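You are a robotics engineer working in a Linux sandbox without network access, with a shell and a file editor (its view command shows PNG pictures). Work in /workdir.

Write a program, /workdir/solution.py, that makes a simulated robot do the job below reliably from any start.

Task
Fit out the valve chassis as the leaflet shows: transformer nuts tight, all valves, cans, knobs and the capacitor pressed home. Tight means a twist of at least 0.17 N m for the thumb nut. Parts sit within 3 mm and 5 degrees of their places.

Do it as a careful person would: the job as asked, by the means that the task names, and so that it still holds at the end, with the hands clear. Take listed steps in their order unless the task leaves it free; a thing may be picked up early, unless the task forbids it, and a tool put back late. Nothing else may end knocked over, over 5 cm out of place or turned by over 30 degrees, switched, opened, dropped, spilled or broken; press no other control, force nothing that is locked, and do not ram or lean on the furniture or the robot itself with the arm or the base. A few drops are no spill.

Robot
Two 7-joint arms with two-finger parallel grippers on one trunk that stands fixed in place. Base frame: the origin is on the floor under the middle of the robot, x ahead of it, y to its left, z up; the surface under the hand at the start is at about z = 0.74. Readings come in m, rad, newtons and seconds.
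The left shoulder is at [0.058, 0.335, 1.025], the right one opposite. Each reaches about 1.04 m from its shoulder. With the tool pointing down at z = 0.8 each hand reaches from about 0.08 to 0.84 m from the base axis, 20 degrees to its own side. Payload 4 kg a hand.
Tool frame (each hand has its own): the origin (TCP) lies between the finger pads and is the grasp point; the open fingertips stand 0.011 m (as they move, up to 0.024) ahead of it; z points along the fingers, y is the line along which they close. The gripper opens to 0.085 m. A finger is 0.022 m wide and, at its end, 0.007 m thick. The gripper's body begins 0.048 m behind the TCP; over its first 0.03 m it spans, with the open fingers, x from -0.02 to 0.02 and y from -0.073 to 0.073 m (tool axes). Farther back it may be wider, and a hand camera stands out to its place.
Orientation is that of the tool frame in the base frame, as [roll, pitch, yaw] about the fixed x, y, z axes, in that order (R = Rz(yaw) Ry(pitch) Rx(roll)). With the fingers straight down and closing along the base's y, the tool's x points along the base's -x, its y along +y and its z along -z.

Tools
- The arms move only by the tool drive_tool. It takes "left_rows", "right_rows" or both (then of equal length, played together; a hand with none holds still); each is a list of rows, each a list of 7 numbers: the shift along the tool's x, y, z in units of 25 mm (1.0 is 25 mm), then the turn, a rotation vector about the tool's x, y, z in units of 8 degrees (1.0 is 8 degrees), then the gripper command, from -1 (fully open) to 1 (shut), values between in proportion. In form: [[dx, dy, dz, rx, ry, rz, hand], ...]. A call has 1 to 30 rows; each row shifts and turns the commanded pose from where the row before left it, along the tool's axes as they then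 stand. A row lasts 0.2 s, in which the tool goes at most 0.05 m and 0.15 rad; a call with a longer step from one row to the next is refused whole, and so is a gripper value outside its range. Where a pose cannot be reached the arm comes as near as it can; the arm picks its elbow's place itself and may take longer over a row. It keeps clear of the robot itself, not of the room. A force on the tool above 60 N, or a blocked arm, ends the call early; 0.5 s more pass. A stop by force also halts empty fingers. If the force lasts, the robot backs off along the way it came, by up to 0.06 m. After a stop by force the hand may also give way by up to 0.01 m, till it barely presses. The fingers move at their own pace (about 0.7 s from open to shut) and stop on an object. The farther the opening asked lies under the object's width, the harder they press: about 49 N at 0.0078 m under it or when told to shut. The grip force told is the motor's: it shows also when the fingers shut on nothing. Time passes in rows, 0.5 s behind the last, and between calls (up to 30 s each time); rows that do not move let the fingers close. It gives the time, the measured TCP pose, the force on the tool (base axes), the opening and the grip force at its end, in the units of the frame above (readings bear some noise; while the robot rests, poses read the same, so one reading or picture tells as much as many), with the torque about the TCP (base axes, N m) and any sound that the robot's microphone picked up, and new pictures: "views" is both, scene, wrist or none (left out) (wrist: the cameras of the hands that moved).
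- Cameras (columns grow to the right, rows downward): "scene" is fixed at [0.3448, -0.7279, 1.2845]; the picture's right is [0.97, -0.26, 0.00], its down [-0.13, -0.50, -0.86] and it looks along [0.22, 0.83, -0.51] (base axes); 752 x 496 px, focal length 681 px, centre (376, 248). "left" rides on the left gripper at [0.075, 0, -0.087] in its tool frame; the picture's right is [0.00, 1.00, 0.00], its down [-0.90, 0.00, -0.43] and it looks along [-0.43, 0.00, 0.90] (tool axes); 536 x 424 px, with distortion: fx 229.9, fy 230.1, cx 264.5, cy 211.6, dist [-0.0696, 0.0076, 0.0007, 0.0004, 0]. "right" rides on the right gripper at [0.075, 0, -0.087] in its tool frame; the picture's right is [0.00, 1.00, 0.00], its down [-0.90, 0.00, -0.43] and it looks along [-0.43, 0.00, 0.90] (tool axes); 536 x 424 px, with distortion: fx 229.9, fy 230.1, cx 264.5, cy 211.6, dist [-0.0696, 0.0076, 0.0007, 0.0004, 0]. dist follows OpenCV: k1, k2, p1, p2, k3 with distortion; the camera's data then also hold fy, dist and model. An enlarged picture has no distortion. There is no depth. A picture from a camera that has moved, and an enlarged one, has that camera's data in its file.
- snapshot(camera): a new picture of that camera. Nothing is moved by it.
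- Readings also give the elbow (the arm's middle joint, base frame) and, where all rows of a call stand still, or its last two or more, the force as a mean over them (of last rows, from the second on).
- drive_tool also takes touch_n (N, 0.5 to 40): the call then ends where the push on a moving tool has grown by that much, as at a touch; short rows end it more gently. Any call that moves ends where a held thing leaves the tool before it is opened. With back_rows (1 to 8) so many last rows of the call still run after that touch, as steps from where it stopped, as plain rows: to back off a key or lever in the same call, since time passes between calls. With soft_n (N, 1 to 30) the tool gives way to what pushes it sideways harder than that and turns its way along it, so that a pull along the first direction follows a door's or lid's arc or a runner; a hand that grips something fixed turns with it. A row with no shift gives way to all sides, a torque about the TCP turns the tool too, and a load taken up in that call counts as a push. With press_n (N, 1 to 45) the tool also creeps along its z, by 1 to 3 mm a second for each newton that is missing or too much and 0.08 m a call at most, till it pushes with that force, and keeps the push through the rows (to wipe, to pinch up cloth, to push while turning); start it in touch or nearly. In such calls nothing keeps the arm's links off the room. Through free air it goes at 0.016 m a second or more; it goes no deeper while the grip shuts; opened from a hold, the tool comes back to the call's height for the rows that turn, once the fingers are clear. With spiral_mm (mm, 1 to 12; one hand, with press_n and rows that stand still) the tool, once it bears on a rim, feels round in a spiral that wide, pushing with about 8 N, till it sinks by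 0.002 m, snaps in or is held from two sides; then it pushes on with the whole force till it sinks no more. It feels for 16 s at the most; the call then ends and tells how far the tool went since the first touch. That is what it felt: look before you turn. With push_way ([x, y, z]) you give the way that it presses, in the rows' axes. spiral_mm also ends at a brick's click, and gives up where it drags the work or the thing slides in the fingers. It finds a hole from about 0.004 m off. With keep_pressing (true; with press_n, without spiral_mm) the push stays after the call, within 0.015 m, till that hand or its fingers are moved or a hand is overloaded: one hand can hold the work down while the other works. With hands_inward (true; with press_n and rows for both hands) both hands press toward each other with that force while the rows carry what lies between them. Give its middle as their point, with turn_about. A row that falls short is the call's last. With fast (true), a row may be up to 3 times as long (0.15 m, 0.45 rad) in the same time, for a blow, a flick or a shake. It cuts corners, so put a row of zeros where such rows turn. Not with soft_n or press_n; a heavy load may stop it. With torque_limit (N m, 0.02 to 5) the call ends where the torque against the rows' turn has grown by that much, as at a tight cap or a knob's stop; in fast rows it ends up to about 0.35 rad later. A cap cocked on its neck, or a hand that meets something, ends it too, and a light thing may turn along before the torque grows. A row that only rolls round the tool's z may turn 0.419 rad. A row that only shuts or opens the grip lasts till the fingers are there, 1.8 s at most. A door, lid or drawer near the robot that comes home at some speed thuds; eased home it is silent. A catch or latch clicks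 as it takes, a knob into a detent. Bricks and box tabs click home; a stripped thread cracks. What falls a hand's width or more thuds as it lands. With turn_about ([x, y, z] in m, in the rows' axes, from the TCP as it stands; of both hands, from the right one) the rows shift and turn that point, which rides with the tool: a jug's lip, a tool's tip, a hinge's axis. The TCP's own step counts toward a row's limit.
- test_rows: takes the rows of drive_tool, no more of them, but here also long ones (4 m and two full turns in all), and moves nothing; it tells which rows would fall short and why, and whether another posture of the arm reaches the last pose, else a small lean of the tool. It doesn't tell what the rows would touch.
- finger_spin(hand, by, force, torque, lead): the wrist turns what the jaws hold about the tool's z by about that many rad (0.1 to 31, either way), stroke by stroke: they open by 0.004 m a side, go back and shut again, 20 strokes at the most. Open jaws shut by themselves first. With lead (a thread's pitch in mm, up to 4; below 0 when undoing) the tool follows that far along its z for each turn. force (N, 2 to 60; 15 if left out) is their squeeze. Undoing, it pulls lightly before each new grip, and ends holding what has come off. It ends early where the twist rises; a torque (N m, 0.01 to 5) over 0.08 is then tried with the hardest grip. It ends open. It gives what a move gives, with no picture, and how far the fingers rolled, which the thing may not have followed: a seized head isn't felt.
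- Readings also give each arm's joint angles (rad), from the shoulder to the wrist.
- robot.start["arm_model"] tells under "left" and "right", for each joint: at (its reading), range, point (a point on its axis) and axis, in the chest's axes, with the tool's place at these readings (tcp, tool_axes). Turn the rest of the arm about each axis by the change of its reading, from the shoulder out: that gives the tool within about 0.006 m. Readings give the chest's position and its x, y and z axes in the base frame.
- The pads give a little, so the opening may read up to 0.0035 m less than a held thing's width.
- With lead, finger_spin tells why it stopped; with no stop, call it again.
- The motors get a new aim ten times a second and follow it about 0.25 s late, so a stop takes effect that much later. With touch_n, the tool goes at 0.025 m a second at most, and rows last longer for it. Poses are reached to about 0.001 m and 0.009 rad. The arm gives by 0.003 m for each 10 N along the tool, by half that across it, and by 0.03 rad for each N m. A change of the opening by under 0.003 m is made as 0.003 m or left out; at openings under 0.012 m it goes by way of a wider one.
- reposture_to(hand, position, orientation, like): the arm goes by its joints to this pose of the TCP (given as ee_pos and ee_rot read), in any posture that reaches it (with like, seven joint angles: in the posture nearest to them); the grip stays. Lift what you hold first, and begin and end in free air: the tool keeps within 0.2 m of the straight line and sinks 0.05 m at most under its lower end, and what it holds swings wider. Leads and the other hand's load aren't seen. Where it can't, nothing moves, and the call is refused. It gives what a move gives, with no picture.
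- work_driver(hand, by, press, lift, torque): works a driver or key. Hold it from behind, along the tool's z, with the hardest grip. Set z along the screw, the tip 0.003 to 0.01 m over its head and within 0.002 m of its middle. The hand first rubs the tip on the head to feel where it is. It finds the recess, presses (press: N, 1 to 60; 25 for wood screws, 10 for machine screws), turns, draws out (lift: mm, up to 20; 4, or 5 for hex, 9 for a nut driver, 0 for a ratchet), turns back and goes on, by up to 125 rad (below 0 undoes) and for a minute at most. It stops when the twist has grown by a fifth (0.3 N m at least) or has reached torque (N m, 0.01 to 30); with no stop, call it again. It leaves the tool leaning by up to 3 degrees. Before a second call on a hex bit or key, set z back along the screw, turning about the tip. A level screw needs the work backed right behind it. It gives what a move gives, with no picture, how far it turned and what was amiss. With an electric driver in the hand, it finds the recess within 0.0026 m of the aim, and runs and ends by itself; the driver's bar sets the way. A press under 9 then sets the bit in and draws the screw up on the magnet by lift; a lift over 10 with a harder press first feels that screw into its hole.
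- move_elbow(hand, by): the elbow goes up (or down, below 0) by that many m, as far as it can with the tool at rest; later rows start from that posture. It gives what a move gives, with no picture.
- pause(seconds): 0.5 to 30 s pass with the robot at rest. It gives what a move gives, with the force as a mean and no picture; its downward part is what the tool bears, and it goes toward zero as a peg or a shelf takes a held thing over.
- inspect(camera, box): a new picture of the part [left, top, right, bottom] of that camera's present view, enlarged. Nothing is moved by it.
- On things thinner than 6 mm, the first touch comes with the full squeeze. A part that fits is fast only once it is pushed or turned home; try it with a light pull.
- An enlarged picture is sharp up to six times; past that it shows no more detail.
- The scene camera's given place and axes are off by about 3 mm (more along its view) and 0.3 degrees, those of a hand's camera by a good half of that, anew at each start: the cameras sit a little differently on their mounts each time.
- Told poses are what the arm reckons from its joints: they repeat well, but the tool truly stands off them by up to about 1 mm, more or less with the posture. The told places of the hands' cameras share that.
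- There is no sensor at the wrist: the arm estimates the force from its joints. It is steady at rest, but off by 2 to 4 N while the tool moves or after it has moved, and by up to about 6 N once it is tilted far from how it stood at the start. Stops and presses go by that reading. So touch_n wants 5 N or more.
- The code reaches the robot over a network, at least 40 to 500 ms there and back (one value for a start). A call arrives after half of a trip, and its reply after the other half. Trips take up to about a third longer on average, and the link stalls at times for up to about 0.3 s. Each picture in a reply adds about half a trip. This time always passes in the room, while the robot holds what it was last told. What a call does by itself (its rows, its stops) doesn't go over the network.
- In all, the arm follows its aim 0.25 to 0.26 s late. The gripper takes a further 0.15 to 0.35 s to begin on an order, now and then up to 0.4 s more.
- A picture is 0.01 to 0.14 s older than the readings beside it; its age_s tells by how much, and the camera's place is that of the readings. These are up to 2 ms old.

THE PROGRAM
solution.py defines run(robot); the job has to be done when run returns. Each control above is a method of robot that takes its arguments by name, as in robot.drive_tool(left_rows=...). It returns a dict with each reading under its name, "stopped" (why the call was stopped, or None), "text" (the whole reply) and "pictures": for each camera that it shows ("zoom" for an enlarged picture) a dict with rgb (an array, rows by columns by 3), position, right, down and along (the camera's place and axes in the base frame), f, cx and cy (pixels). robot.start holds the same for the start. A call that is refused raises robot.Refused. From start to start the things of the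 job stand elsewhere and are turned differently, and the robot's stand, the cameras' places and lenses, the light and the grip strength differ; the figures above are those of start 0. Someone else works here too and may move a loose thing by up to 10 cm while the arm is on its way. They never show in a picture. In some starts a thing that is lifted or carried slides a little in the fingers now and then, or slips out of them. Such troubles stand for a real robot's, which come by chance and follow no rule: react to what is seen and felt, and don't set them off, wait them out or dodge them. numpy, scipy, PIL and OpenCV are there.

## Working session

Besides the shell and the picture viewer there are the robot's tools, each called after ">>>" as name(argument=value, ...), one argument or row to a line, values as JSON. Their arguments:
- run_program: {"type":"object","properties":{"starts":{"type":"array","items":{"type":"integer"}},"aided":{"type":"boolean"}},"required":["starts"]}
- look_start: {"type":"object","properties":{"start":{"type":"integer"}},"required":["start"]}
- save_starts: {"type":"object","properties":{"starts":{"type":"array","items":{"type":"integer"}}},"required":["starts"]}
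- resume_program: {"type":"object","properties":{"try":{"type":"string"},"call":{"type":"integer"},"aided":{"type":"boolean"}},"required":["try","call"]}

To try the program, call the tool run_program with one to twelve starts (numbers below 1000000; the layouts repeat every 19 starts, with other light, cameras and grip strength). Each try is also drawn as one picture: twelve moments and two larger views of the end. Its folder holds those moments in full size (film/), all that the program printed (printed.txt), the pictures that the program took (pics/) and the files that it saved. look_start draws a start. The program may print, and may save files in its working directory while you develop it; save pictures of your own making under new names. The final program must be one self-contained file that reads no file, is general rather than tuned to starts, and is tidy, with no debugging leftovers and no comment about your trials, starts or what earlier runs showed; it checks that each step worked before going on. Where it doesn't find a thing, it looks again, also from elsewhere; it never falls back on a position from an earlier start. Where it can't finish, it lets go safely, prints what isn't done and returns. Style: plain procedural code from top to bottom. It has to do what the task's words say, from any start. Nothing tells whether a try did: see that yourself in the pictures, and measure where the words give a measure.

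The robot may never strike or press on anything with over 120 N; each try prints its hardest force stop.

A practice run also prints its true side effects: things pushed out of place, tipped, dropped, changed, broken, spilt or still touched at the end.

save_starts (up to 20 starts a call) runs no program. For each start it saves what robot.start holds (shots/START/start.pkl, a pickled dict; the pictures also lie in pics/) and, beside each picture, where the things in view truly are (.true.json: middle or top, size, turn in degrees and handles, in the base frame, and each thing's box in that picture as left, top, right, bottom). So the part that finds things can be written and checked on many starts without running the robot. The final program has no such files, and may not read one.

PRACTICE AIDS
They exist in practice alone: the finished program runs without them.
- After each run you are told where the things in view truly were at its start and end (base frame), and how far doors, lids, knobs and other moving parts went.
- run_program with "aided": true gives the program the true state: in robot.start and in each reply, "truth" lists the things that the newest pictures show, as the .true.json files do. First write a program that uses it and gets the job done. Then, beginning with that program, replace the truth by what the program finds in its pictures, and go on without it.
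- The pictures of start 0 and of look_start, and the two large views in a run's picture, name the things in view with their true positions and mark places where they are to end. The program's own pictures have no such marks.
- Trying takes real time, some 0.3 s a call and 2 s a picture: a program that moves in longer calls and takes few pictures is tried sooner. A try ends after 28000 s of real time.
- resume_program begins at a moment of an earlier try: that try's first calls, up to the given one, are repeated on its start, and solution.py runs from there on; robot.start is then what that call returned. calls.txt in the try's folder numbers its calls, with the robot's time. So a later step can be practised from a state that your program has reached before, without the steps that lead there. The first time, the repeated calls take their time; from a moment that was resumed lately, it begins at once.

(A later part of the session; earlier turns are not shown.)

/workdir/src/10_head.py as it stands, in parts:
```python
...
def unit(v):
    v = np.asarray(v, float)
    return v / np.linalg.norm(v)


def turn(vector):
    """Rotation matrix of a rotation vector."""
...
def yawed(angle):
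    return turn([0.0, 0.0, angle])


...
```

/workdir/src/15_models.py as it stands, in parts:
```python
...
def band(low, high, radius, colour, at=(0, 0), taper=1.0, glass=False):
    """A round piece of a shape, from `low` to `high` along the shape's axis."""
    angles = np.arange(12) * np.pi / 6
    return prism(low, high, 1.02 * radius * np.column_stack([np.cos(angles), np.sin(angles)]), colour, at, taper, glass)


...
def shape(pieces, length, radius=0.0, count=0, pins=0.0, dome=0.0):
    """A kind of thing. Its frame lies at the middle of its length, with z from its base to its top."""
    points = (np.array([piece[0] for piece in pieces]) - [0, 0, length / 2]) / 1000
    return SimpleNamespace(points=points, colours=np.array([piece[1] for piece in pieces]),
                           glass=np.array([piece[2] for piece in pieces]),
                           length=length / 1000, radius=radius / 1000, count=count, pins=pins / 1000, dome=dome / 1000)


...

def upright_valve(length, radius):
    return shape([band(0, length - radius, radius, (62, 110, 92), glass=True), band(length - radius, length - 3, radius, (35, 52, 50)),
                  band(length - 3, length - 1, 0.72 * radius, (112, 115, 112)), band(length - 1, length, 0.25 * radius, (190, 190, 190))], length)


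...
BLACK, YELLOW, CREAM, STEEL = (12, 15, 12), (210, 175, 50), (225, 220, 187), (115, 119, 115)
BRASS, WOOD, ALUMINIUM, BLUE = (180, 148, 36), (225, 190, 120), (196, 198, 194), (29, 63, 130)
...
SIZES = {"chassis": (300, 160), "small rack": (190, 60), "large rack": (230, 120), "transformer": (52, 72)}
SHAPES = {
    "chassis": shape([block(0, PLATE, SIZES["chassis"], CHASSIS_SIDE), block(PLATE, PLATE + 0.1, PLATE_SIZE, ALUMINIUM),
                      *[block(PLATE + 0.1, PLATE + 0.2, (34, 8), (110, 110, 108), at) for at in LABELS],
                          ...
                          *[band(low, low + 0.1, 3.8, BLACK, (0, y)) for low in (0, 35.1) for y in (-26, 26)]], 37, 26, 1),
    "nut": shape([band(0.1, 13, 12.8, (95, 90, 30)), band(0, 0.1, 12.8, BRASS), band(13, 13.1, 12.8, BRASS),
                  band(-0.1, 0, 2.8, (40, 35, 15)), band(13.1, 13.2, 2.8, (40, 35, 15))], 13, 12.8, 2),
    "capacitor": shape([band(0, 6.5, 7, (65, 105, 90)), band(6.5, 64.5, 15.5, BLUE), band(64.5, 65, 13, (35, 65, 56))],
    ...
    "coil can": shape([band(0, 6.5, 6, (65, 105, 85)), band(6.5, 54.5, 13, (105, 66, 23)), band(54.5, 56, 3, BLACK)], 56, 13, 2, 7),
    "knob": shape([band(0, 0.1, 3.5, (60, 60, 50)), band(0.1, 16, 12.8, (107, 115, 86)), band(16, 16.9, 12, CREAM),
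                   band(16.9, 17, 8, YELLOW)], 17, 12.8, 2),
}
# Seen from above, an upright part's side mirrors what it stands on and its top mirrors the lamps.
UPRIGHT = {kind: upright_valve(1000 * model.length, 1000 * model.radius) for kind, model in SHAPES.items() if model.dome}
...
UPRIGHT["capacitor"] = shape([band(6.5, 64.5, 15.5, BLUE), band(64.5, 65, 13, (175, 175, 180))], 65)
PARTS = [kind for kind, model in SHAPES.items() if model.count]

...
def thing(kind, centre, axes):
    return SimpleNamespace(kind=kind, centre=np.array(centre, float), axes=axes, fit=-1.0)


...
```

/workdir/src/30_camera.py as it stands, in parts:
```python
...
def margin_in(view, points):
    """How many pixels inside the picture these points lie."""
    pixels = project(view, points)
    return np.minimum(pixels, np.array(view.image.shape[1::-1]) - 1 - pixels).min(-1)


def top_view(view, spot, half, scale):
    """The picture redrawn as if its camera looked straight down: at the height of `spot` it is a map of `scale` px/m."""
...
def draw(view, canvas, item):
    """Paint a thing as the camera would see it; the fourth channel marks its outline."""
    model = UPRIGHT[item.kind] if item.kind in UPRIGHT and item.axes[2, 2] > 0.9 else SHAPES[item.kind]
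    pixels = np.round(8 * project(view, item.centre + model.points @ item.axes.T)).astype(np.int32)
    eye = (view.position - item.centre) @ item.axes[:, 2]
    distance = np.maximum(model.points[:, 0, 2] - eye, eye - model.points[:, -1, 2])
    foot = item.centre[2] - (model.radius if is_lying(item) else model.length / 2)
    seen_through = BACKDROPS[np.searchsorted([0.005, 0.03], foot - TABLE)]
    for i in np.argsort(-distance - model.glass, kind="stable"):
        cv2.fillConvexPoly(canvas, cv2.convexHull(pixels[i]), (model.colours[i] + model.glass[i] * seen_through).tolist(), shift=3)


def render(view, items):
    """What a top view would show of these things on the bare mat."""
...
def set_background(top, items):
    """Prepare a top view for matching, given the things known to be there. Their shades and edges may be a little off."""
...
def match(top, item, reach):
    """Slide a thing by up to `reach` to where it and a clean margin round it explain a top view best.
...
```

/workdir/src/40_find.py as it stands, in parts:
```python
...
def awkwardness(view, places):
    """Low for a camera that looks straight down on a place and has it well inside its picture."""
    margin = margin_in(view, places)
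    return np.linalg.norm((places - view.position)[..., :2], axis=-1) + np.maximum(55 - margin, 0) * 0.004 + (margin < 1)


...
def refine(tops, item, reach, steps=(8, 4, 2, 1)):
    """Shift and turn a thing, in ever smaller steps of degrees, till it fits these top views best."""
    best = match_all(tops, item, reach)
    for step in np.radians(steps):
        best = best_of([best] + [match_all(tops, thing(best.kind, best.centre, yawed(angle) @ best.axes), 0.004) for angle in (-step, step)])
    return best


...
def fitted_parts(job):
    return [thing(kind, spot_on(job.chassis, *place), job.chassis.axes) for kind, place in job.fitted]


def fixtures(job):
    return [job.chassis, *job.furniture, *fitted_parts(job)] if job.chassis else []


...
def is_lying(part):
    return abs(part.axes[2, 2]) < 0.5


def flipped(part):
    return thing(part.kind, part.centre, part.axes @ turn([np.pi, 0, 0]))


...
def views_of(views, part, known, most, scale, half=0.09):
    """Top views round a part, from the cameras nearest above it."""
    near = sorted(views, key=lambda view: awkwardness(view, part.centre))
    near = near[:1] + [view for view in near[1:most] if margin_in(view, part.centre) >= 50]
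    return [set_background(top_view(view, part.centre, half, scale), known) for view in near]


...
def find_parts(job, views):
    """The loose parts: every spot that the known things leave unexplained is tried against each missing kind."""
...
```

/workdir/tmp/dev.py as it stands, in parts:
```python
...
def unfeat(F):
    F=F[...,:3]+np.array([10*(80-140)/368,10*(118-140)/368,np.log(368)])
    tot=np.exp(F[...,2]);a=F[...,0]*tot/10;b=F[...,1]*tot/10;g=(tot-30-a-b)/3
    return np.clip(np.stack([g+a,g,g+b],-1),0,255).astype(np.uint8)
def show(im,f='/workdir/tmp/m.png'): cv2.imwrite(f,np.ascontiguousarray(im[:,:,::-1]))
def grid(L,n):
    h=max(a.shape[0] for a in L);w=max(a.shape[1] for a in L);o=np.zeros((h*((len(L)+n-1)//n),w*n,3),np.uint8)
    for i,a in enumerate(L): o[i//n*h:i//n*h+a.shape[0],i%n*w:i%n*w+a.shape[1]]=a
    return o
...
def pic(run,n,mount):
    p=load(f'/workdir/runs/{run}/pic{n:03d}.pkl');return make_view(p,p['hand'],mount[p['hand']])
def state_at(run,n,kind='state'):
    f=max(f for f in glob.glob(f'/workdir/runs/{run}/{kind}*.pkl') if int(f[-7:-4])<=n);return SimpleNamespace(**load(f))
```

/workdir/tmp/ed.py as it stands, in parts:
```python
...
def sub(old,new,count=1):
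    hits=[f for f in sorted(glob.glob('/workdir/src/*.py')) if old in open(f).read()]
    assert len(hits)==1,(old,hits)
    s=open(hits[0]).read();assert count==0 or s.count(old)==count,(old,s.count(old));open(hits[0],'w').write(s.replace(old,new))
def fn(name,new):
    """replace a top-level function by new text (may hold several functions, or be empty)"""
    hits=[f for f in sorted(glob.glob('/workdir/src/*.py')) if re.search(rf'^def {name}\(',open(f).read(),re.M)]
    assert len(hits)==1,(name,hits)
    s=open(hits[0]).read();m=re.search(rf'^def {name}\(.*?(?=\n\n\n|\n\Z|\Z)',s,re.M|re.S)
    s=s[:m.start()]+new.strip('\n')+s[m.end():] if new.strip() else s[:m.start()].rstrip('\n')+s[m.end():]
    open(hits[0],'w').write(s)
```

```bash
cd /workdir; cat exp/dev.py; cat tmp/dev.py; cat tmp/ed.py; cat tmp/drops.py; cat tmp/t1.py; cat tmp/t3.py
```

```text
# ================= development harness
import os,pickle,time,traceback,json
np.set_printoptions(suppress=True,linewidth=250,precision=4,legacy='1.25')
START=int(os.getcwd().rsplit('start',1)[1].split('_')[0]) if 'start' in os.getcwd() else 0
CFG=json.load(open('/workdir/exp/cfg.json'))
MINE=CFG.get(str(START),CFG.get('all',{}))
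if 'steps' in MINE: STEPS=[STEPS[i] for i in MINE['steps']]
if 'weak' in MINE: GRIP_SHARE=MINE['weak']
if 'slant' in MINE: PRESS_SLANT=MINE['slant']
LOG=open('log.txt','w');T0=time.time();JOB=[None]
DROPPED=set();_rs=np.random.RandomState(START);PLAN=[('hand_over' if _rs.rand()<.3 else 'approach',_rs.uniform(.35,1.1)) for _ in range(18)]
def log(*a): print(*a,file=LOG,flush=True)
BASE={'stopped','text','time_s','truth','pictures','chest position','chest axes'}|{h+k for h in HANDS for k in ('_ee_pos','_ee_rot','_force','_wrist_torque','_width','_grip_force','_joint angles','_elbow')}
class Spy:
    def __init__(s,r): s.r=r;s.start=r.start;s.Refused=r.Refused;s.n=0;s.last=r.start
    def __getattr__(s,name):
        def call(**k):
            fn='>'.join(f.name for f in traceback.extract_stack()[:-1] if f.name in OURS and f.name not in('run','drive','glide','send','fit_part','call','install'))
            job=JOB[0];drop=None
            if name=='drive_tool' and MINE.get('drops') and job and 'travel' in fn and len(job.fitted) not in DROPPED:
                phase,frac=PLAN[len(job.fitted)];h=[h for h in HANDS if job.hold[h] and h+'_rows' in k]
                if h and (phase in fn or 'approach' in fn):
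                    h=h[0];DROPPED.add(len(job.fitted));rows=k[h+'_rows'];cut=max(int(frac*len(rows))-2,0);g=1-2*(s.last[h+'_width']+.014)/.085
                    for a in [a for a in k if a.endswith('t_rows')]: k[a]=(k[a]+[[0]*6+k[a][-1][6:]]*4)[:cut+4]
                    k[h+'_rows']=k[h+'_rows'][:cut]+[r[:6]+[max(g,-1)] for r in k[h+'_rows'][cut:]];drop=h;log('--- INJECTED DROP',fn,cut,len(rows))
            r=getattr(s.r,name)(**k);s.n+=1
            if drop: r['stopped']='the held thing left the tool'
            if name=='inspect':
                pickle.dump(dict(r['pictures']['zoom'],hand=k['camera'],fn=fn),open(f'pic{s.n:03d}.pkl','wb'));log(s.n,fn,'PIC',k['camera']);return r
            hs=[h for h in HANDS if h+'_rows' in k or k.get('hand')==h];opt={a:b for a,b in k.items() if 'rows' not in a and a not in('views','push_way','hand')}
            log(s.n,round(r['time_s'],1),fn,name[:5],max([len(k[a]) for a in k if a.endswith('t_rows')]+[0]),opt or '',*[f"{h[0].upper()} {np.array(r[h+'_ee_pos'])} F{r[h+'_force']} w{r[h+'_width']} g{r[h+'_grip_force']}" for h in hs],
                ('STOP '+r['stopped'][-70:]) if r['stopped'] else '',{a:r[a] for a in r if a not in BASE and 'allow' not in a and 'mean' not in a} or '')
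            s.last=r;return r
        return call
OURS={n for n,f in list(globals().items()) if callable(f) and getattr(f,'__module__',None)==run.__module__}
def state(job): return {k:v for k,v in job.__dict__.items() if k not in('robot','now')}
def wrap(name,before=None,after=None):
    f=globals()[name]
    def w(*a,**k):
        if before: before(*a,**k)
        r=f(*a,**k)
        if after: after(r,*a,**k)
        return r
    globals()[name]=w
def brief(p): return f"{p.kind} {p.centre} ax{np.round(p.axes[:,2],2)} fit {p.fit:.2f}"
def b_fit(job,kind,place):
    JOB[0]=job
    log('=== STEP',len(job.fitted),kind,'call',job.robot.n,'real',round(time.time()-T0));d=state(job);d['views']=[];pickle.dump(d,open(f'state{job.robot.n:03d}.pkl','wb'))
wrap('fit_part',b_fit)
def a_survey(r,job):
    log('chassis',job.chassis.centre,np.degrees(turn_vector(job.chassis.axes)[2]),'mount',job.mount,'wall',job.wall,[(f.kind,round(f.fit,2)) for f in job.furniture]);[log('  ',brief(p)) for p in job.loose]
    pickle.dump(state(job),open(f'survey{job.robot.n:03d}.pkl','wb'))
wrap('survey',None,a_survey)
wrap('look_closely',lambda job,hand,p:log('  before',brief(p)),lambda r,job,hand,p:log('  after ',brief(p)))
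wrap('pick',None,lambda p,job,*a:log('  picked',p.hand,'cost',round(p.cost,1),'way',round(p.way.cost,1),'aside',p.aside,'hold',brief(p.hold),'recv',p.receiving and brief(p.receiving)))
wrap('approach',None,lambda r,job,*a:log('  home',r[0],'chassis',job.chassis.centre,round(np.degrees(turn_vector(job.chassis.axes)[2]),2)))
_Ti=Trouble.__init__
Trouble.__init__=lambda s,m:(log('!!! TROUBLE',m),_Ti(s,m))[1]
if 'load' in MINE:
    _survey=survey
    def survey(job):
        if MINE.get('load'):
            job.__dict__.update(pickle.load(open(MINE.pop('load'),'rb')));job.aim={h:pose_of(job,h) for h in HANDS}
        else: _survey(job)
_run=run
def run(robot):
    try: _run(Spy(robot))
    except Exception: traceback.print_exc(limit=-4,file=LOG);LOG.flush();raise
    log('END real',round(time.time()-T0))
import sys,pickle,glob,time
import numpy as np
for f in sorted(glob.glob('/workdir/src/*.py')): exec(compile(open(f).read(),f,'exec'))
np.set_printoptions(suppress=True,linewidth=200,precision=4)
def load(f): return pickle.load(open(f,'rb'))
def survey_views(i):
    d=load(f'/workdir/data/survey{i}.pkl')
    return [make_view(p,p['hand'],np.zeros(6)) for p in d['pics']],d['truth']
def unfeat(F):
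    F=F[...,:3]+np.array([10*(80-140)/368,10*(118-140)/368,np.log(368)])
    tot=np.exp(F[...,2]);a=F[...,0]*tot/10;b=F[...,1]*tot/10;g=(tot-30-a-b)/3
    return np.clip(np.stack([g+a,g,g+b],-1),0,255).astype(np.uint8)
def show(im,f='/workdir/tmp/m.png'): cv2.imwrite(f,np.ascontiguousarray(im[:,:,::-1]))
def grid(L,n):
    h=max(a.shape[0] for a in L);w=max(a.shape[1] for a in L);o=np.zeros((h*((len(L)+n-1)//n),w*n,3),np.uint8)
    for i,a in enumerate(L): o[i//n*h:i//n*h+a.shape[0],i%n*w:i%n*w+a.shape[1]]=a
    return o
cv2.setNumThreads(1)
np.set_printoptions(legacy='1.25')
def pic(run,n,mount):
    p=load(f'/workdir/runs/{run}/pic{n:03d}.pkl');return make_view(p,p['hand'],mount[p['hand']])
def state_at(run,n,kind='state'):
    f=max(f for f in glob.glob(f'/workdir/runs/{run}/{kind}*.pkl') if int(f[-7:-4])<=n);return SimpleNamespace(**load(f))
import re,glob
def sub(old,new,count=1):
    hits=[f for f in sorted(glob.glob('/workdir/src/*.py')) if old in open(f).read()]
    assert len(hits)==1,(old,hits)
    s=open(hits[0]).read();assert count==0 or s.count(old)==count,(old,s.count(old));open(hits[0],'w').write(s.replace(old,new))
def fn(name,new):
    """replace a top-level function by new text (may hold several functions, or be empty)"""
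    hits=[f for f in sorted(glob.glob('/workdir/src/*.py')) if re.search(rf'^def {name}\(',open(f).read(),re.M)]
    assert len(hits)==1,(name,hits)
    s=open(hits[0]).read();m=re.search(rf'^def {name}\(.*?(?=\n\n\n|\n\Z|\Z)',s,re.M|re.S)
    s=s[:m.start()]+new.strip('\n')+s[m.end():] if new.strip() else s[:m.start()].rstrip('\n')+s[m.end():]
    open(hits[0],'w').write(s)
import sys
exec(open('/workdir/tmp/dev.py').read())
for run_ in sys.argv[1:]:
    prev=None;L=[]
    for f in sorted(glob.glob(f'/workdir/runs/{run_}/survey*.pkl')):
        job=SimpleNamespace(**load(f));n=int(f[-7:-4])
        if prev:
            new=[p for p in job.loose if all(q.kind!=p.kind or np.linalg.norm(q.centre-p.centre)>.01 for q in prev.loose)]
            miss=[k[:5] for k in PARTS if sum(p.kind==k for p in job.loose)+sum(a==k for a,_ in job.fitted)<SHAPES[k].count]
            print(run_[-2:],n,'miss',miss,*[f"| {p.kind} {np.round(p.centre,3)} ax{np.round(p.axes[:,2],1)} f{p.fit:.2f}" for p in new])
            for p in new:
                v=min(job.views,key=lambda v:awkwardness(v,p.centre));top=top_view(v,p.centre,.07,1100);im=np.ascontiguousarray(unfeat(top.image))
                m=(render(top,[p])[...,3]>.5).astype(np.uint8);cv2.drawContours(im,cv2.findContours(m,0,2)[0],-1,(255,0,255),1)
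                cv2.putText(im,f'{run_[-2:]}:{n} {p.kind[:5]} {p.fit:.2f}',(2,12),0,.42,(255,255,0),1);L.append(im)
        prev=job
    globals().setdefault('ALL',[]).extend(L)
show(grid(ALL,8))
exec(open('/workdir/tmp/dev.py').read())
L=[]
for run_,n,kind in (('021_start64',334,'large valve'),('021_start64',163,'tall valve'),('021_start64',596,'small valve')):
    job=state_at(run_,n);view=pic(run_,n,job.mount)
    part=max([p for p in job.loose if p.kind==kind],key=lambda p:p.centre[2])
    known=fixtures(job)+[o for o in job.loose if o is not part]
    tops=views_of([view],part,known,1,2200,.065)
    found=refine(tops,part,.015,(9,5,3,1.5,.7) if is_lying(part) else ());print(found.fit,found.centre,part.centre)
    top=tops[0]
    r=render(top,known+[found]);im=np.ascontiguousarray(unfeat(top.image))
    m=(render(top,[found])[...,3]>.5).astype(np.uint8);cv2.drawContours(im,cv2.findContours(m,0,2)[0],-1,(255,0,255),1)
    L+=[im,unfeat(r),unfeat(top.known),np.dstack([np.clip(100*top.rest,0,255).astype(np.uint8)]*3)]
show(grid(L,4))
exec(open('/workdir/tmp/hovers.py').read())
rs=np.random.RandomState(0);R=[]
for run_,n,s,view,q,known,kind in hovers('01[4-7]*'):
    if q.kind!=kind or q.kind not in SHAPES or q.centre[2]>.79: continue
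    known=[k for k in known]
    tops=views_of([view],q,known,1,1500)
    turns=(9,5,3,1.5,.7) if is_lying(q) or q.kind=='transformer' else ()
    p=thing(q.kind,q.centre+np.r_[rs.randn(2)*.002,0],yawed(rs.randn()*.05)@q.axes)
    f=max((refine(tops,w,.015,turns) for w in ([p,flipped(p)] if is_lying(p) else [p])),key=lambda x:x.fit)
    ang=np.degrees(np.arccos(min(1,abs(f.axes[:,2]@q.axes[:,2]))))
    d=(f.centre-q.centre)*1000
    R.append((f.fit,run_,n,kind,round(np.linalg.norm(d[:2]),1),round(ang,1)))
R.sort()
for r in R[:10]: print(round(r[0],2),*r[1:])
print(len(R),'median fit',np.median([r[0] for r in R]),'pos',np.percentile([r[4] for r in R],[50,90]),'ang',np.percentile([r[5] for r in R],[50,90]))
```

```bash
cd /workdir; cp -r src tmp/src_ctx6; echo '{"all":{}}' > exp/cfg.json
python3 tmp/drops.py 021_start57 021_start58 021_start62 021_start64 | cut -c1-230
```

```text
57 69 miss [] | transformer [0.397 0.356 0.758] ax[0. 0. 1.] f0.92
57 124 miss [] | capacitor [0.443 0.147 0.8  ] ax[0.5 0.9 0. ] f0.85
57 201 miss [] | large valve [0.479 0.291 0.756] ax[0.4 0.9 0. ] f0.74
57 260 miss [] | tall valve [0.536 0.049 0.796] ax[-0.9  0.5 -0. ] f0.62
57 322 miss [] | small valve [0.444 0.026 0.75 ] ax[-0.7  0.7  0. ] f0.71
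57 393 miss [] | screening can [ 0.569 -0.143  0.768] ax[0.2 1.  0. ] f0.73
57 449 miss [] | knob [0.536 0.289 0.748] ax[ 0. -0. -1.] f0.58
58 76 miss [] | large valve [0.439 0.014 0.756] ax[-0.8  0.6  0. ] f0.78
58 136 miss [] | tall valve [0.601 0.037 0.751] ax[-0.7 -0.7  0. ] f0.75
58 196 miss [] | tall valve [0.55  0.33  0.751] ax[-0.1 -1.   0. ] f0.64
58 257 miss [] | small valve [0.6  0.03 0.75] ax[0.3 1.  0. ] f0.73
58 318 miss [] | screening can [0.785 0.302 0.753] ax[0. 1. 0.] f0.20
58 387 miss [] | screening can [ 0.462 -0.001  0.77 ] ax[0. 0. 1.] f0.89
58 448 miss [] | screening can [ 0.785 -0.007  0.753] ax[ 1.  -0.1  0. ] f0.48 | small valve [ 0.256 -0.105  0.75 ] ax[-0.5  0.9  0. ] f0.43
58 509 miss [] | small valve [ 0.783 -0.007  0.75 ] ax[ 1.  -0.1  0. ] f0.67 | screening can [0.785 0.302 0.753] ax[0. 1. 0.] f0.21
58 570 miss []
58 631 miss [] | screening can [0.528 0.154 0.814] ax[-0. -0. -1.] f0.55
58 660 miss [] | screening can [0.786 0.302 0.753] ax[0. 1. 0.] f0.20
62 71 miss [] | capacitor [0.572 0.052 0.756] ax[0.2 1.  0. ] f0.85
62 148 miss [] | large valve [ 0.473 -0.13   0.756] ax[-1.  0.  0.] f0.62
62 208 miss ['tall ']
62 267 miss [] | small valve [0.559 0.016 0.75 ] ax[-0.7 -0.7  0. ] f0.68 | tall valve [ 0.598 -0.29   0.776] ax[0. 0. 1.] f0.27
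62 323 miss [] | tall valve [0.532 0.041 0.796] ax[ 0.7 -0.7 -0. ] f0.31 | screening can [ 0.552 -0.236  0.768] ax[-0.  1.  0.] f0.79
62 387 miss [] | coil can [0.59  0.098 0.753] ax[-0.2  1.   0. ] f0.85
62 445 miss [] | knob [0.621 0.222 0.748] ax[-0. -0. -1.] f0.30 | tall valve [ 0.602 -0.29   0.776] ax[0. 0. 1.] f0.25
64 74 miss [] | small valve [0.588 0.085 0.75 ] ax[-0.8  0.6  0. ] f0.55 | tall valve [0.449 0.056 0.751] ax[-0.  1.  0.] f0.78
64 132 miss [] | tall valve [ 0.528 -0.142  0.776] ax[0. 0. 1.] f0.19
64 161 miss [] | tall valve [0.57  0.168 0.796] ax[ 0.1 -1.   0. ] f0.63
64 190 miss []
64 264 miss [] | large valve [0.544 0.012 0.784] ax[0. 0. 1.] f0.62
64 332 miss [] | large valve [0.426 0.002 0.784] ax[0. 0. 1.] f0.50
64 400 miss []
64 468 miss []
64 525 miss [] | small valve [0.444 0.091 0.75 ] ax[-1. -0.  0.] f0.66
64 594 miss [] | small valve [0.598 0.211 0.794] ax[ 1.  -0.2  0. ] f0.56
64 623 miss []
64 696 miss [] | coil can [0.543 0.032 0.753] ax[-0.5  0.9  0. ] f0.86
64 752 miss [] | knob [0.661 0.257 0.794] ax[0. 0. 1.] f0.85
```

View /workdir/tmp/m.png

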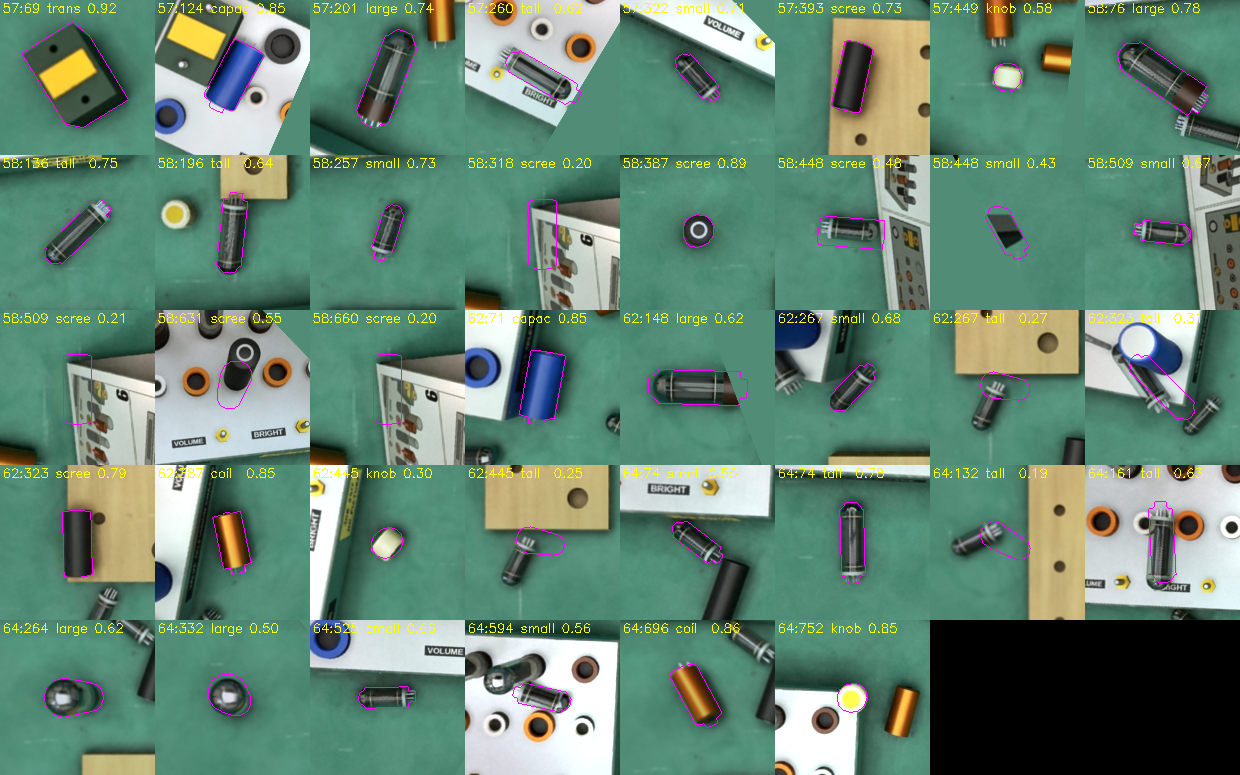

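```bash
cd /workdir; cat > tmp/t4.py <<'E'
exec(open('/workdir/tmp/dev.py').read())
L=[]
def lying(kind,c,a): return thing(kind,c,yawed(np.radians(a))@turn([0,np.pi/2,0]))
for run_,n,p in (('021_start57',260,lying('tall valve',[.536,.049,.796],-30)),('021_start62',208,lying('tall valve',[.513,.051,.797],135)),('021_start64',161,lying('tall valve',[.57,.168,.796],-86)),('021_start64',594,lying('small valve',[.598,.211,.794],-12))):
    job=state_at(run_,n,'survey')
    known=fixtures(job)
    tops=views_of(job.views,p,known,2,2200,.055)
    f=max((refine(tops,w,.015,(9,5,3,1.5)) for w in (p,flipped(p))),key=lambda x:x.fit);print(f.fit,f.centre,f.axes[:,2],len(tops),[match(t,f,.004).fit for t in tops])
    top=tops[0]
    r=render(top,known+[f]);im=np.ascontiguousarray(unfeat(top.image))
    L+=[im,unfeat(r),np.dstack([np.clip(100*top.rest,0,255).astype(np.uint8)]*3),np.dstack([np.clip(100*((r[...,:3]-top.image)**2).sum(-1),0,255).astype(np.uint8)]*3),unfeat(tops[-1].image)]
show(grid(L,5))
E
python3 tmp/t4.py
```

```text
0.6423393785953522 [0.53   0.0533 0.796 ] [ 0.8526 -0.5225  0.    ] 2 [0.6475741863250732, 0.6354355812072754]
0.3187139108777046 [0.5167 0.0472 0.797 ] [ 0.8949 -0.4462 -0.    ] 2 [0.4250820279121399, 0.21234579384326935]
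0.6564522981643677 [0.5692 0.1587 0.796 ] [ 0.0262  0.9997 -0.    ] 1 [0.6592326164245605]
0.5309685468673706 [0.5974 0.2113 0.794 ] [ 0.9833 -0.1822  0.    ] 2 [0.5924665927886963, 0.46905604004859924]
```

View /workdir/tmp/m.png

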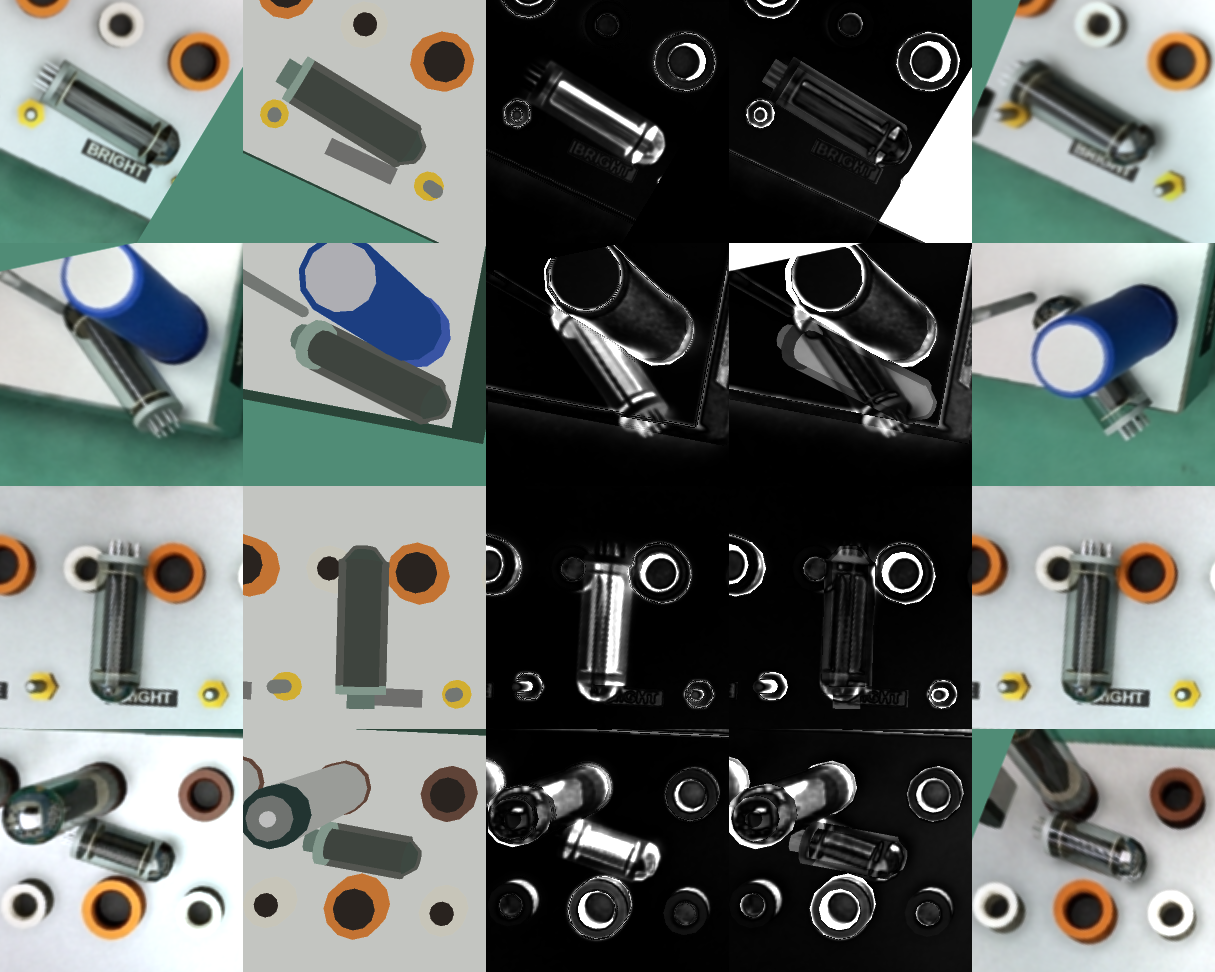

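```bash
cd /workdir; cat tmp/hovers.py; grep -n "PIC" runs/021_start64/log.txt | grep -v sweep | awk '{print $1,$2}' | cut -d: -f2 | tr '\n' ';' | cut -c1-1500; echo; grep -n "PIC" runs/021_start57/log.txt | tail -n 8;  grep "PIC" runs/021_start62/log.txt | tail -n 8
```

```text
exec(open('/workdir/tmp/dev.py').read())
import re
TI=load('/workdir/tmp/truthitems.pkl')
def hovers(pat='0[1-9]*'):
    for f in sorted(glob.glob(f'/workdir/runs/{pat}/log.txt')):
        run=f.split('/')[-2];lines=open(f).read().split('\n');lay=int(run.split('start')[1])%19
        for i,l in enumerate(lines):
            m=re.match(r'  before (.*) \[(.*?)\] ax\[(.*?)\]',l)
            if not m: continue
            n=next((int(x.split()[0]) for x in lines[i+1:i+6] if 'PIC' in x),None)
            c=np.array(m[2].split(),float);q=min(TI[lay][1:],key=lambda q:np.linalg.norm(q.centre-c))
            if n is None or np.linalg.norm(q.centre-c)>.015: continue
            s=state_at(run,n);q=thing(q.kind,q.centre,q.axes)
            if is_lying(q): q.axes=tool_axes(UP,q.axes[:,2]*[1,1,0]);q.centre[2]=TABLE+SHAPES[q.kind].radius
            known=fixtures(s)+[o for o in s.loose if np.linalg.norm(o.centre-c)>.012]
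            yield run,n,s,pic(run,n,s.mount),q,known,m[1]
29 survey>calibration_views>look;31 survey>calibration_views>look;33 survey>calibration_views>look;35 survey>calibration_views>look;37 pick>look_closely>look;76 pick>look_closely>look;87 approach>look;95 pick>look_closely>look;134 pick>look_closely>look;163 pick>look_closely>look;192 pick>look_closely>look;194 pick>look_closely>look;204 pick>look_closely>look;216 approach>look;224 pick>look_closely>look;266 pick>look_closely>look;272 approach>look;334 pick>look_closely>look;340 approach>look;402 pick>look_closely>look;408 approach>look;470 pick>look_closely>look;476 approach>look;488 pick>look_closely>look;527 pick>look_closely>look;538 approach>look;546 pick>look_closely>look;556 pick>look_closely>look;596 pick>look_closely>look;625 pick>look_closely>look;635 pick>look_closely>look;647 approach>look;655 pick>look_at_end>look_closely>look;657 pick>look_closely>look;698 pick>look_at_end>look_closely>look;700 pick>look_closely>look;712 approach>look;720 pick>look_closely>look;754 pick>look_closely>look;760 approach>look;

647:442 survey>sweep>look PIC left
648:443 survey>sweep>look PIC right
650:445 survey>sweep>look PIC left
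651:446 survey>sweep>look PIC right
653:448 survey>sweep>look PIC left
654:449 survey>sweep>look PIC right
671:451 pick>look_closely>look PIC left
679:457 approach>look PIC left
438 survey>sweep>look PIC left
439 survey>sweep>look PIC right
441 survey>sweep>look PIC left
442 survey>sweep>look PIC right
444 survey>sweep>look PIC left
445 survey>sweep>look PIC right
447 pick>look_closely>look PIC left
453 approach>look PIC left
```

```bash
cd /workdir; cat > tmp/t5.py <<'E'
exec(open('/workdir/tmp/dev.py').read())
def up_cases():
    for run_,ns,nh,kind in (('021_start64',264,266,'large valve'),('021_start64',332,334,'large valve'),('021_start64',400,402,'large valve'),('021_start64',468,470,'large valve')):
        job=state_at(run_,ns,'survey');p=[p for p in job.loose if p.kind==kind][0]
        vs=sorted(job.views,key=lambda v:awkwardness(v,p.centre));vs=[v for v in vs if margin_in(v,p.centre)>40][:3]
        yield p,[pic(run_,nh,job.mount)]+vs,fixtures(job)+[o for o in job.loose if o is not p]
if __name__=='__main__':
  L=[]
  for p,vs,known in list(up_cases())[:2]:
    for v in vs[:3]:
        top=set_background(top_view(v,p.centre,.045,2200),known);f=match(top,p,.012);print(round(f.fit,2),(f.centre-p.centre)*1000,np.round(unit(v.position-p.centre),2))
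        L+=[unfeat(top.image),unfeat(render(top,known+[f]))]
  for run_,n,ns in (('021_start57',451,449),('021_start62',447,445)):
    job=state_at(run_,ns,'survey');p=[p for p in job.loose if p.kind=='knob' and p.axes[2,2]<.9][0]
    vs=sorted(job.views,key=lambda v:awkwardness(v,p.centre))
    for v in [pic(run_,n,job.mount)]+vs[:2]: L.append(unfeat(top_view(v,p.centre,.025,3960).image))
  job=state_at('021_start64',623,'survey')
  for p in fitted_parts(job)[:3]:
    for v in sorted(job.views,key=lambda v:awkwardness(v,p.centre))[:3:2]:
        top=set_background(top_view(v,p.centre,.045,2200),fixtures(job));L+=[unfeat(top.image),unfeat(render(top,fixtures(job)))]
  show(grid(L,6))
E
python3 tmp/t5.py
```

```text
0.5 [-1.34   -0.0293  0.    ] [ 0.37 -0.06  0.93]
0.62 [-0.0718  0.0802  0.    ] [0.26 0.   0.97]
0.49 [ 1.3951 -1.7798  0.    ] [ 0.38 -0.06  0.92]
0.66 [ 0.6671 -3.4868  0.    ] [ 0.09 -0.08  0.99]
0.34 [-0.7367  3.5503  0.    ] [0.21 0.33 0.92]
```

View /workdir/tmp/m.png

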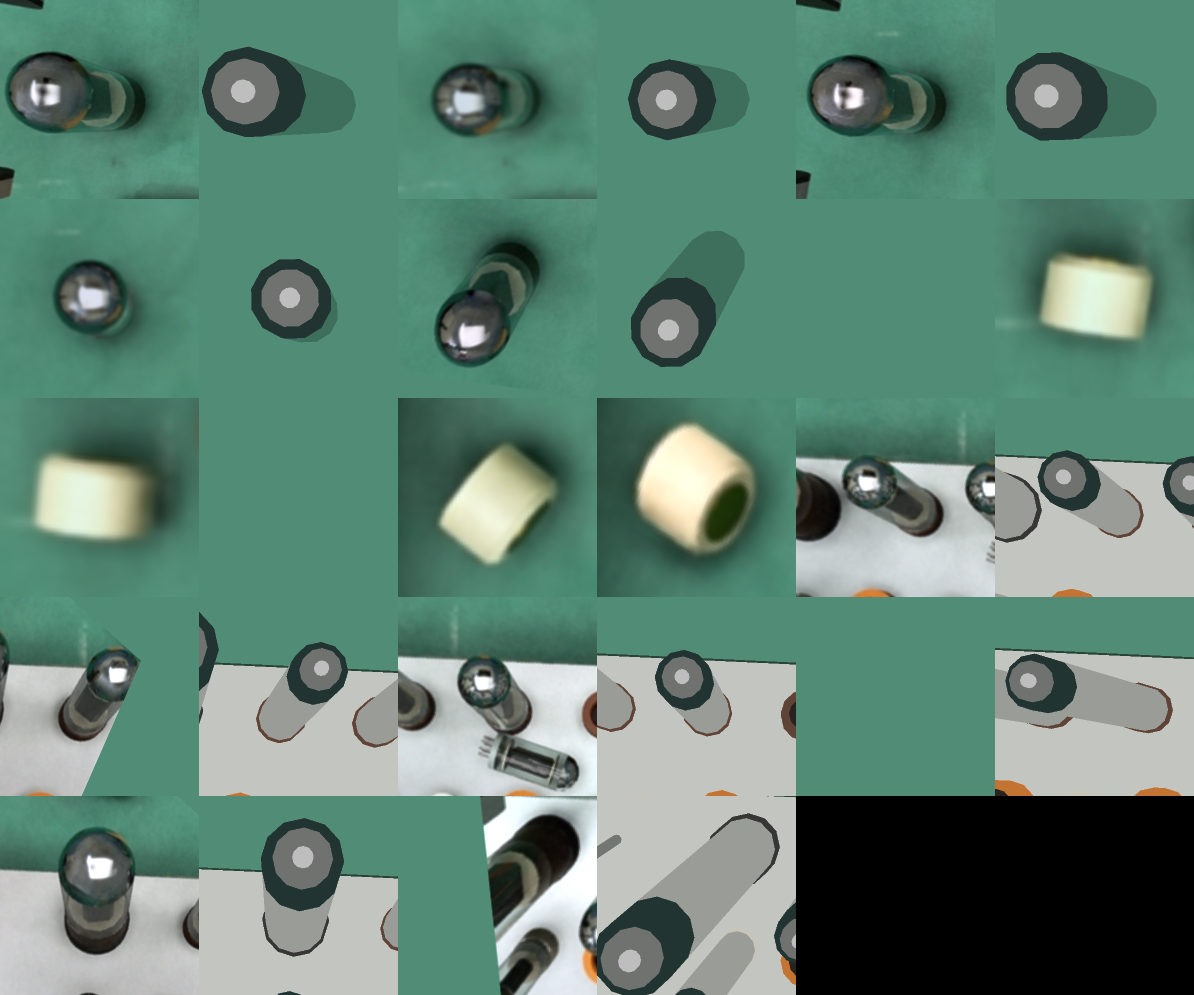

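```bash
cd /workdir; cat > tmp/evaldrop.py <<'E'
import sys
exec(open('/workdir/tmp/dev.py').read())
from multiprocessing import Pool
def lying(kind,c,a): return thing(kind,c,yawed(np.radians(a))@turn([0,np.pi/2,0]))
T62=lying('tall valve',[.513,.051,.797],125)
CASES={(57,124):thing('capacitor',[.443,.147,.8],np.eye(3)),(57,260):lying('tall valve',[.531,.053,.796],-30),(57,449):lying('knob',[.536,.289,.753],90),
 (58,196):lying('tall valve',[.55,.33,.751],-96),(58,318):'scr',(58,448):'scr',(58,509):'scr',(58,631):'scr',(58,660):'scr',
 (62,208):T62,(62,267):T62,(62,323):T62,(62,445):lying('knob',[.621,.222,.753],140),
 (64,132):lying('tall valve',[.57,.166,.796],-90),(64,161):lying('tall valve',[.57,.166,.796],-90),(64,190):lying('tall valve',[.57,.166,.796],-90),
 (64,332):thing('large valve',[.426,.002,.784],np.eye(3)),(64,594):lying('small valve',[.598,.211,.794],-12),(64,623):lying('small valve',[.598,.211,.794],-12),(64,752):thing('knob',[.661,.257,.794],np.eye(3))}
def one(key):
    job=state_at(f'021_start{key[0]}',key[1],'survey');old=job.loose;job.loose=[];job.ghosts=[];want=CASES[key];t=time.time()
    found=find_parts(job,job.views)
    new=[p for p in found if all(q.kind!=p.kind or np.linalg.norm(q.centre-p.centre)>.008 for q in old)]
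    if want=='scr': near=[p for p in found if p.centre[2]>.8]
    else: near=[p for p in found if np.linalg.norm(p.centre-want.centre)<.03]
    miss=[k[:5] for k in PARTS if sum(p.kind==k for p in found)+sum(a==k for a,_ in job.fitted)<SHAPES[k].count]
    def d(p): return f"{p.kind} {np.round(p.centre,3)} ax{np.round(p.axes[:,2],1)} f{p.fit:.2f}"
    err='' if want=='scr' else [f"{np.linalg.norm(p.centre-want.centre)*1000:.0f}mm {np.degrees(np.arccos(np.clip(p.axes[:,2]@want.axes[:,2],-1,1))):.0f}deg" for p in near]
    return f"{key} {time.time()-t:.0f}s {[d(p) for p in near]} {err} other new {[d(p) for p in new if all(p is not q for q in near)]} miss {miss}"
if __name__=='__main__':
    keys=[k for k in CASES if len(sys.argv)<2 or str(k[0]) in sys.argv or f'{k[0]}:{k[1]}' in sys.argv]
    with Pool(2) as p:
        for r in p.imap(one,keys): print(r.replace("'",""),flush=True)
E
cat > tmp/e1.py <<'E'
exec(open('/workdir/tmp/ed.py').read())
fn('upright_valve','''
def standing_valve(length, radius, base, base_colour):
    equator = length - radius
    return shape([band(base, equator, radius, (50, 95, 78), glass=True), band(6.5, base, radius, base_colour),
                  band(base, base + 0.1, 0.85 * radius, (90, 108, 92)), band(base + 3, equator, 0.62 * radius, (32, 50, 42)),
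                  band(equator - 0.25 * radius, equator + 0.25 * radius, 0.97 * radius, (42, 62, 57)),
                  band(equator + 0.25 * radius, equator + 0.35 * radius, 0.75 * radius, (100, 100, 103)),
                  band(equator + 0.4 * radius, equator + 0.5 * radius, 0.27 * radius, (195, 195, 200))], length)
''')
s=open('/workdir/src/15_models.py').read()
a=s.index('# Seen from above, an upright');b=s.index('PARTS = [kind for kind')
s=s[:a]+'''# Seen from above, a standing part's side is dim or mirrors what it stands on, and its top mirrors the lamps.
STANDING = {
    "nut": shape([band(0.1, 13, 12.8, (95, 90, 30)), *NUT_FACES], 13),
    "capacitor": shape([band(6.4, 6.5, 13, BLACK), band(6.5, 64.5, 16, BLUE), band(64.5, 65, 13, (175, 175, 180))], 65),
    "large valve": standing_valve(89, 15.5, 26, (22, 28, 22)),
    "tall valve": standing_valve(73, 11, 10, (50, 62, 55)),
    "small valve": standing_valve(51, 9.5, 10, (50, 62, 55)),
    "screening can": shape([band(0, 58, 13, (16, 38, 30), glass=True), band(-0.1, 0, 11, BLACK), band(58, 58.1, 13, (50, 52, 50)),
                            band(58.1, 58.9, 6.7, (215, 215, 215)), band(58.9, 59, 4.2, (55, 55, 55))], 59),
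    "knob": shape([band(0.2, 16, 12.8, (107, 115, 86)), *KNOB_FACES], 17),
}
'''+s[b:]
open('/workdir/src/15_models.py','w').write(s)
sub('''    "nut": shape([band(0.1, 13, 12.8, (95, 90, 30)), band(0, 0.1, 12.8, BRASS), band(13, 13.1, 12.8, BRASS),
                  band(-0.1, 0, 2.8, (40, 35, 15)), band(13.1, 13.2, 2.8, (40, 35, 15))], 13, 12.8, 2),''','''    "nut": shape([band(0.1, 13, 12.8, (150, 128, 35)), *NUT_FACES], 13, 12.8, 2),''')
sub('''    "knob": shape([band(0, 0.1, 3.5, (60, 60, 50)), band(0.1, 16, 12.8, (107, 115, 86)), band(16, 16.9, 12, CREAM),
                   band(16.9, 17, 8, YELLOW)], 17, 12.8, 2),''','''    "knob": shape([band(0.2, 16, 12.8, (195, 200, 160)), *KNOB_FACES], 17, 12.8, 2),''')
sub('''SHAPES = {
''','''NUT_FACES = [band(-0.1, 0, 2.8, (40, 35, 15)), band(0, 0.1, 12.8, BRASS), band(13, 13.1, 12.8, BRASS), band(13.1, 13.2, 2.8, (40, 35, 15))]
KNOB_FACES = [band(0, 0.1, 7.5, (45, 58, 18)), band(0.1, 0.2, 12, (190, 185, 145)), band(16, 16.9, 12, CREAM), band(16.9, 17, 8, YELLOW)]
SHAPES = {
''')
sub('''UPRIGHT[item.kind] if item.kind in UPRIGHT and item.axes[2, 2] > 0.9 else SHAPES[item.kind]''','''STANDING[item.kind] if item.kind in STANDING and not is_lying(item) else SHAPES[item.kind]''')
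E
python3 tmp/e1.py; python3 tmp/t5.py
```

```text
0.48 [-3.4091  0.8564  0.    ] [ 0.37 -0.06  0.93]
0.62 [-3.7036 -0.0323  0.    ] [0.26 0.   0.97]
0.6 [-3.4091 -0.6238  0.    ] [ 0.38 -0.06  0.92]
0.69 [-0.5281 -2.1832  0.    ] [ 0.09 -0.08  0.99]
0.57 [-3.6743 -1.2454  0.    ] [0.21 0.33 0.92]
```

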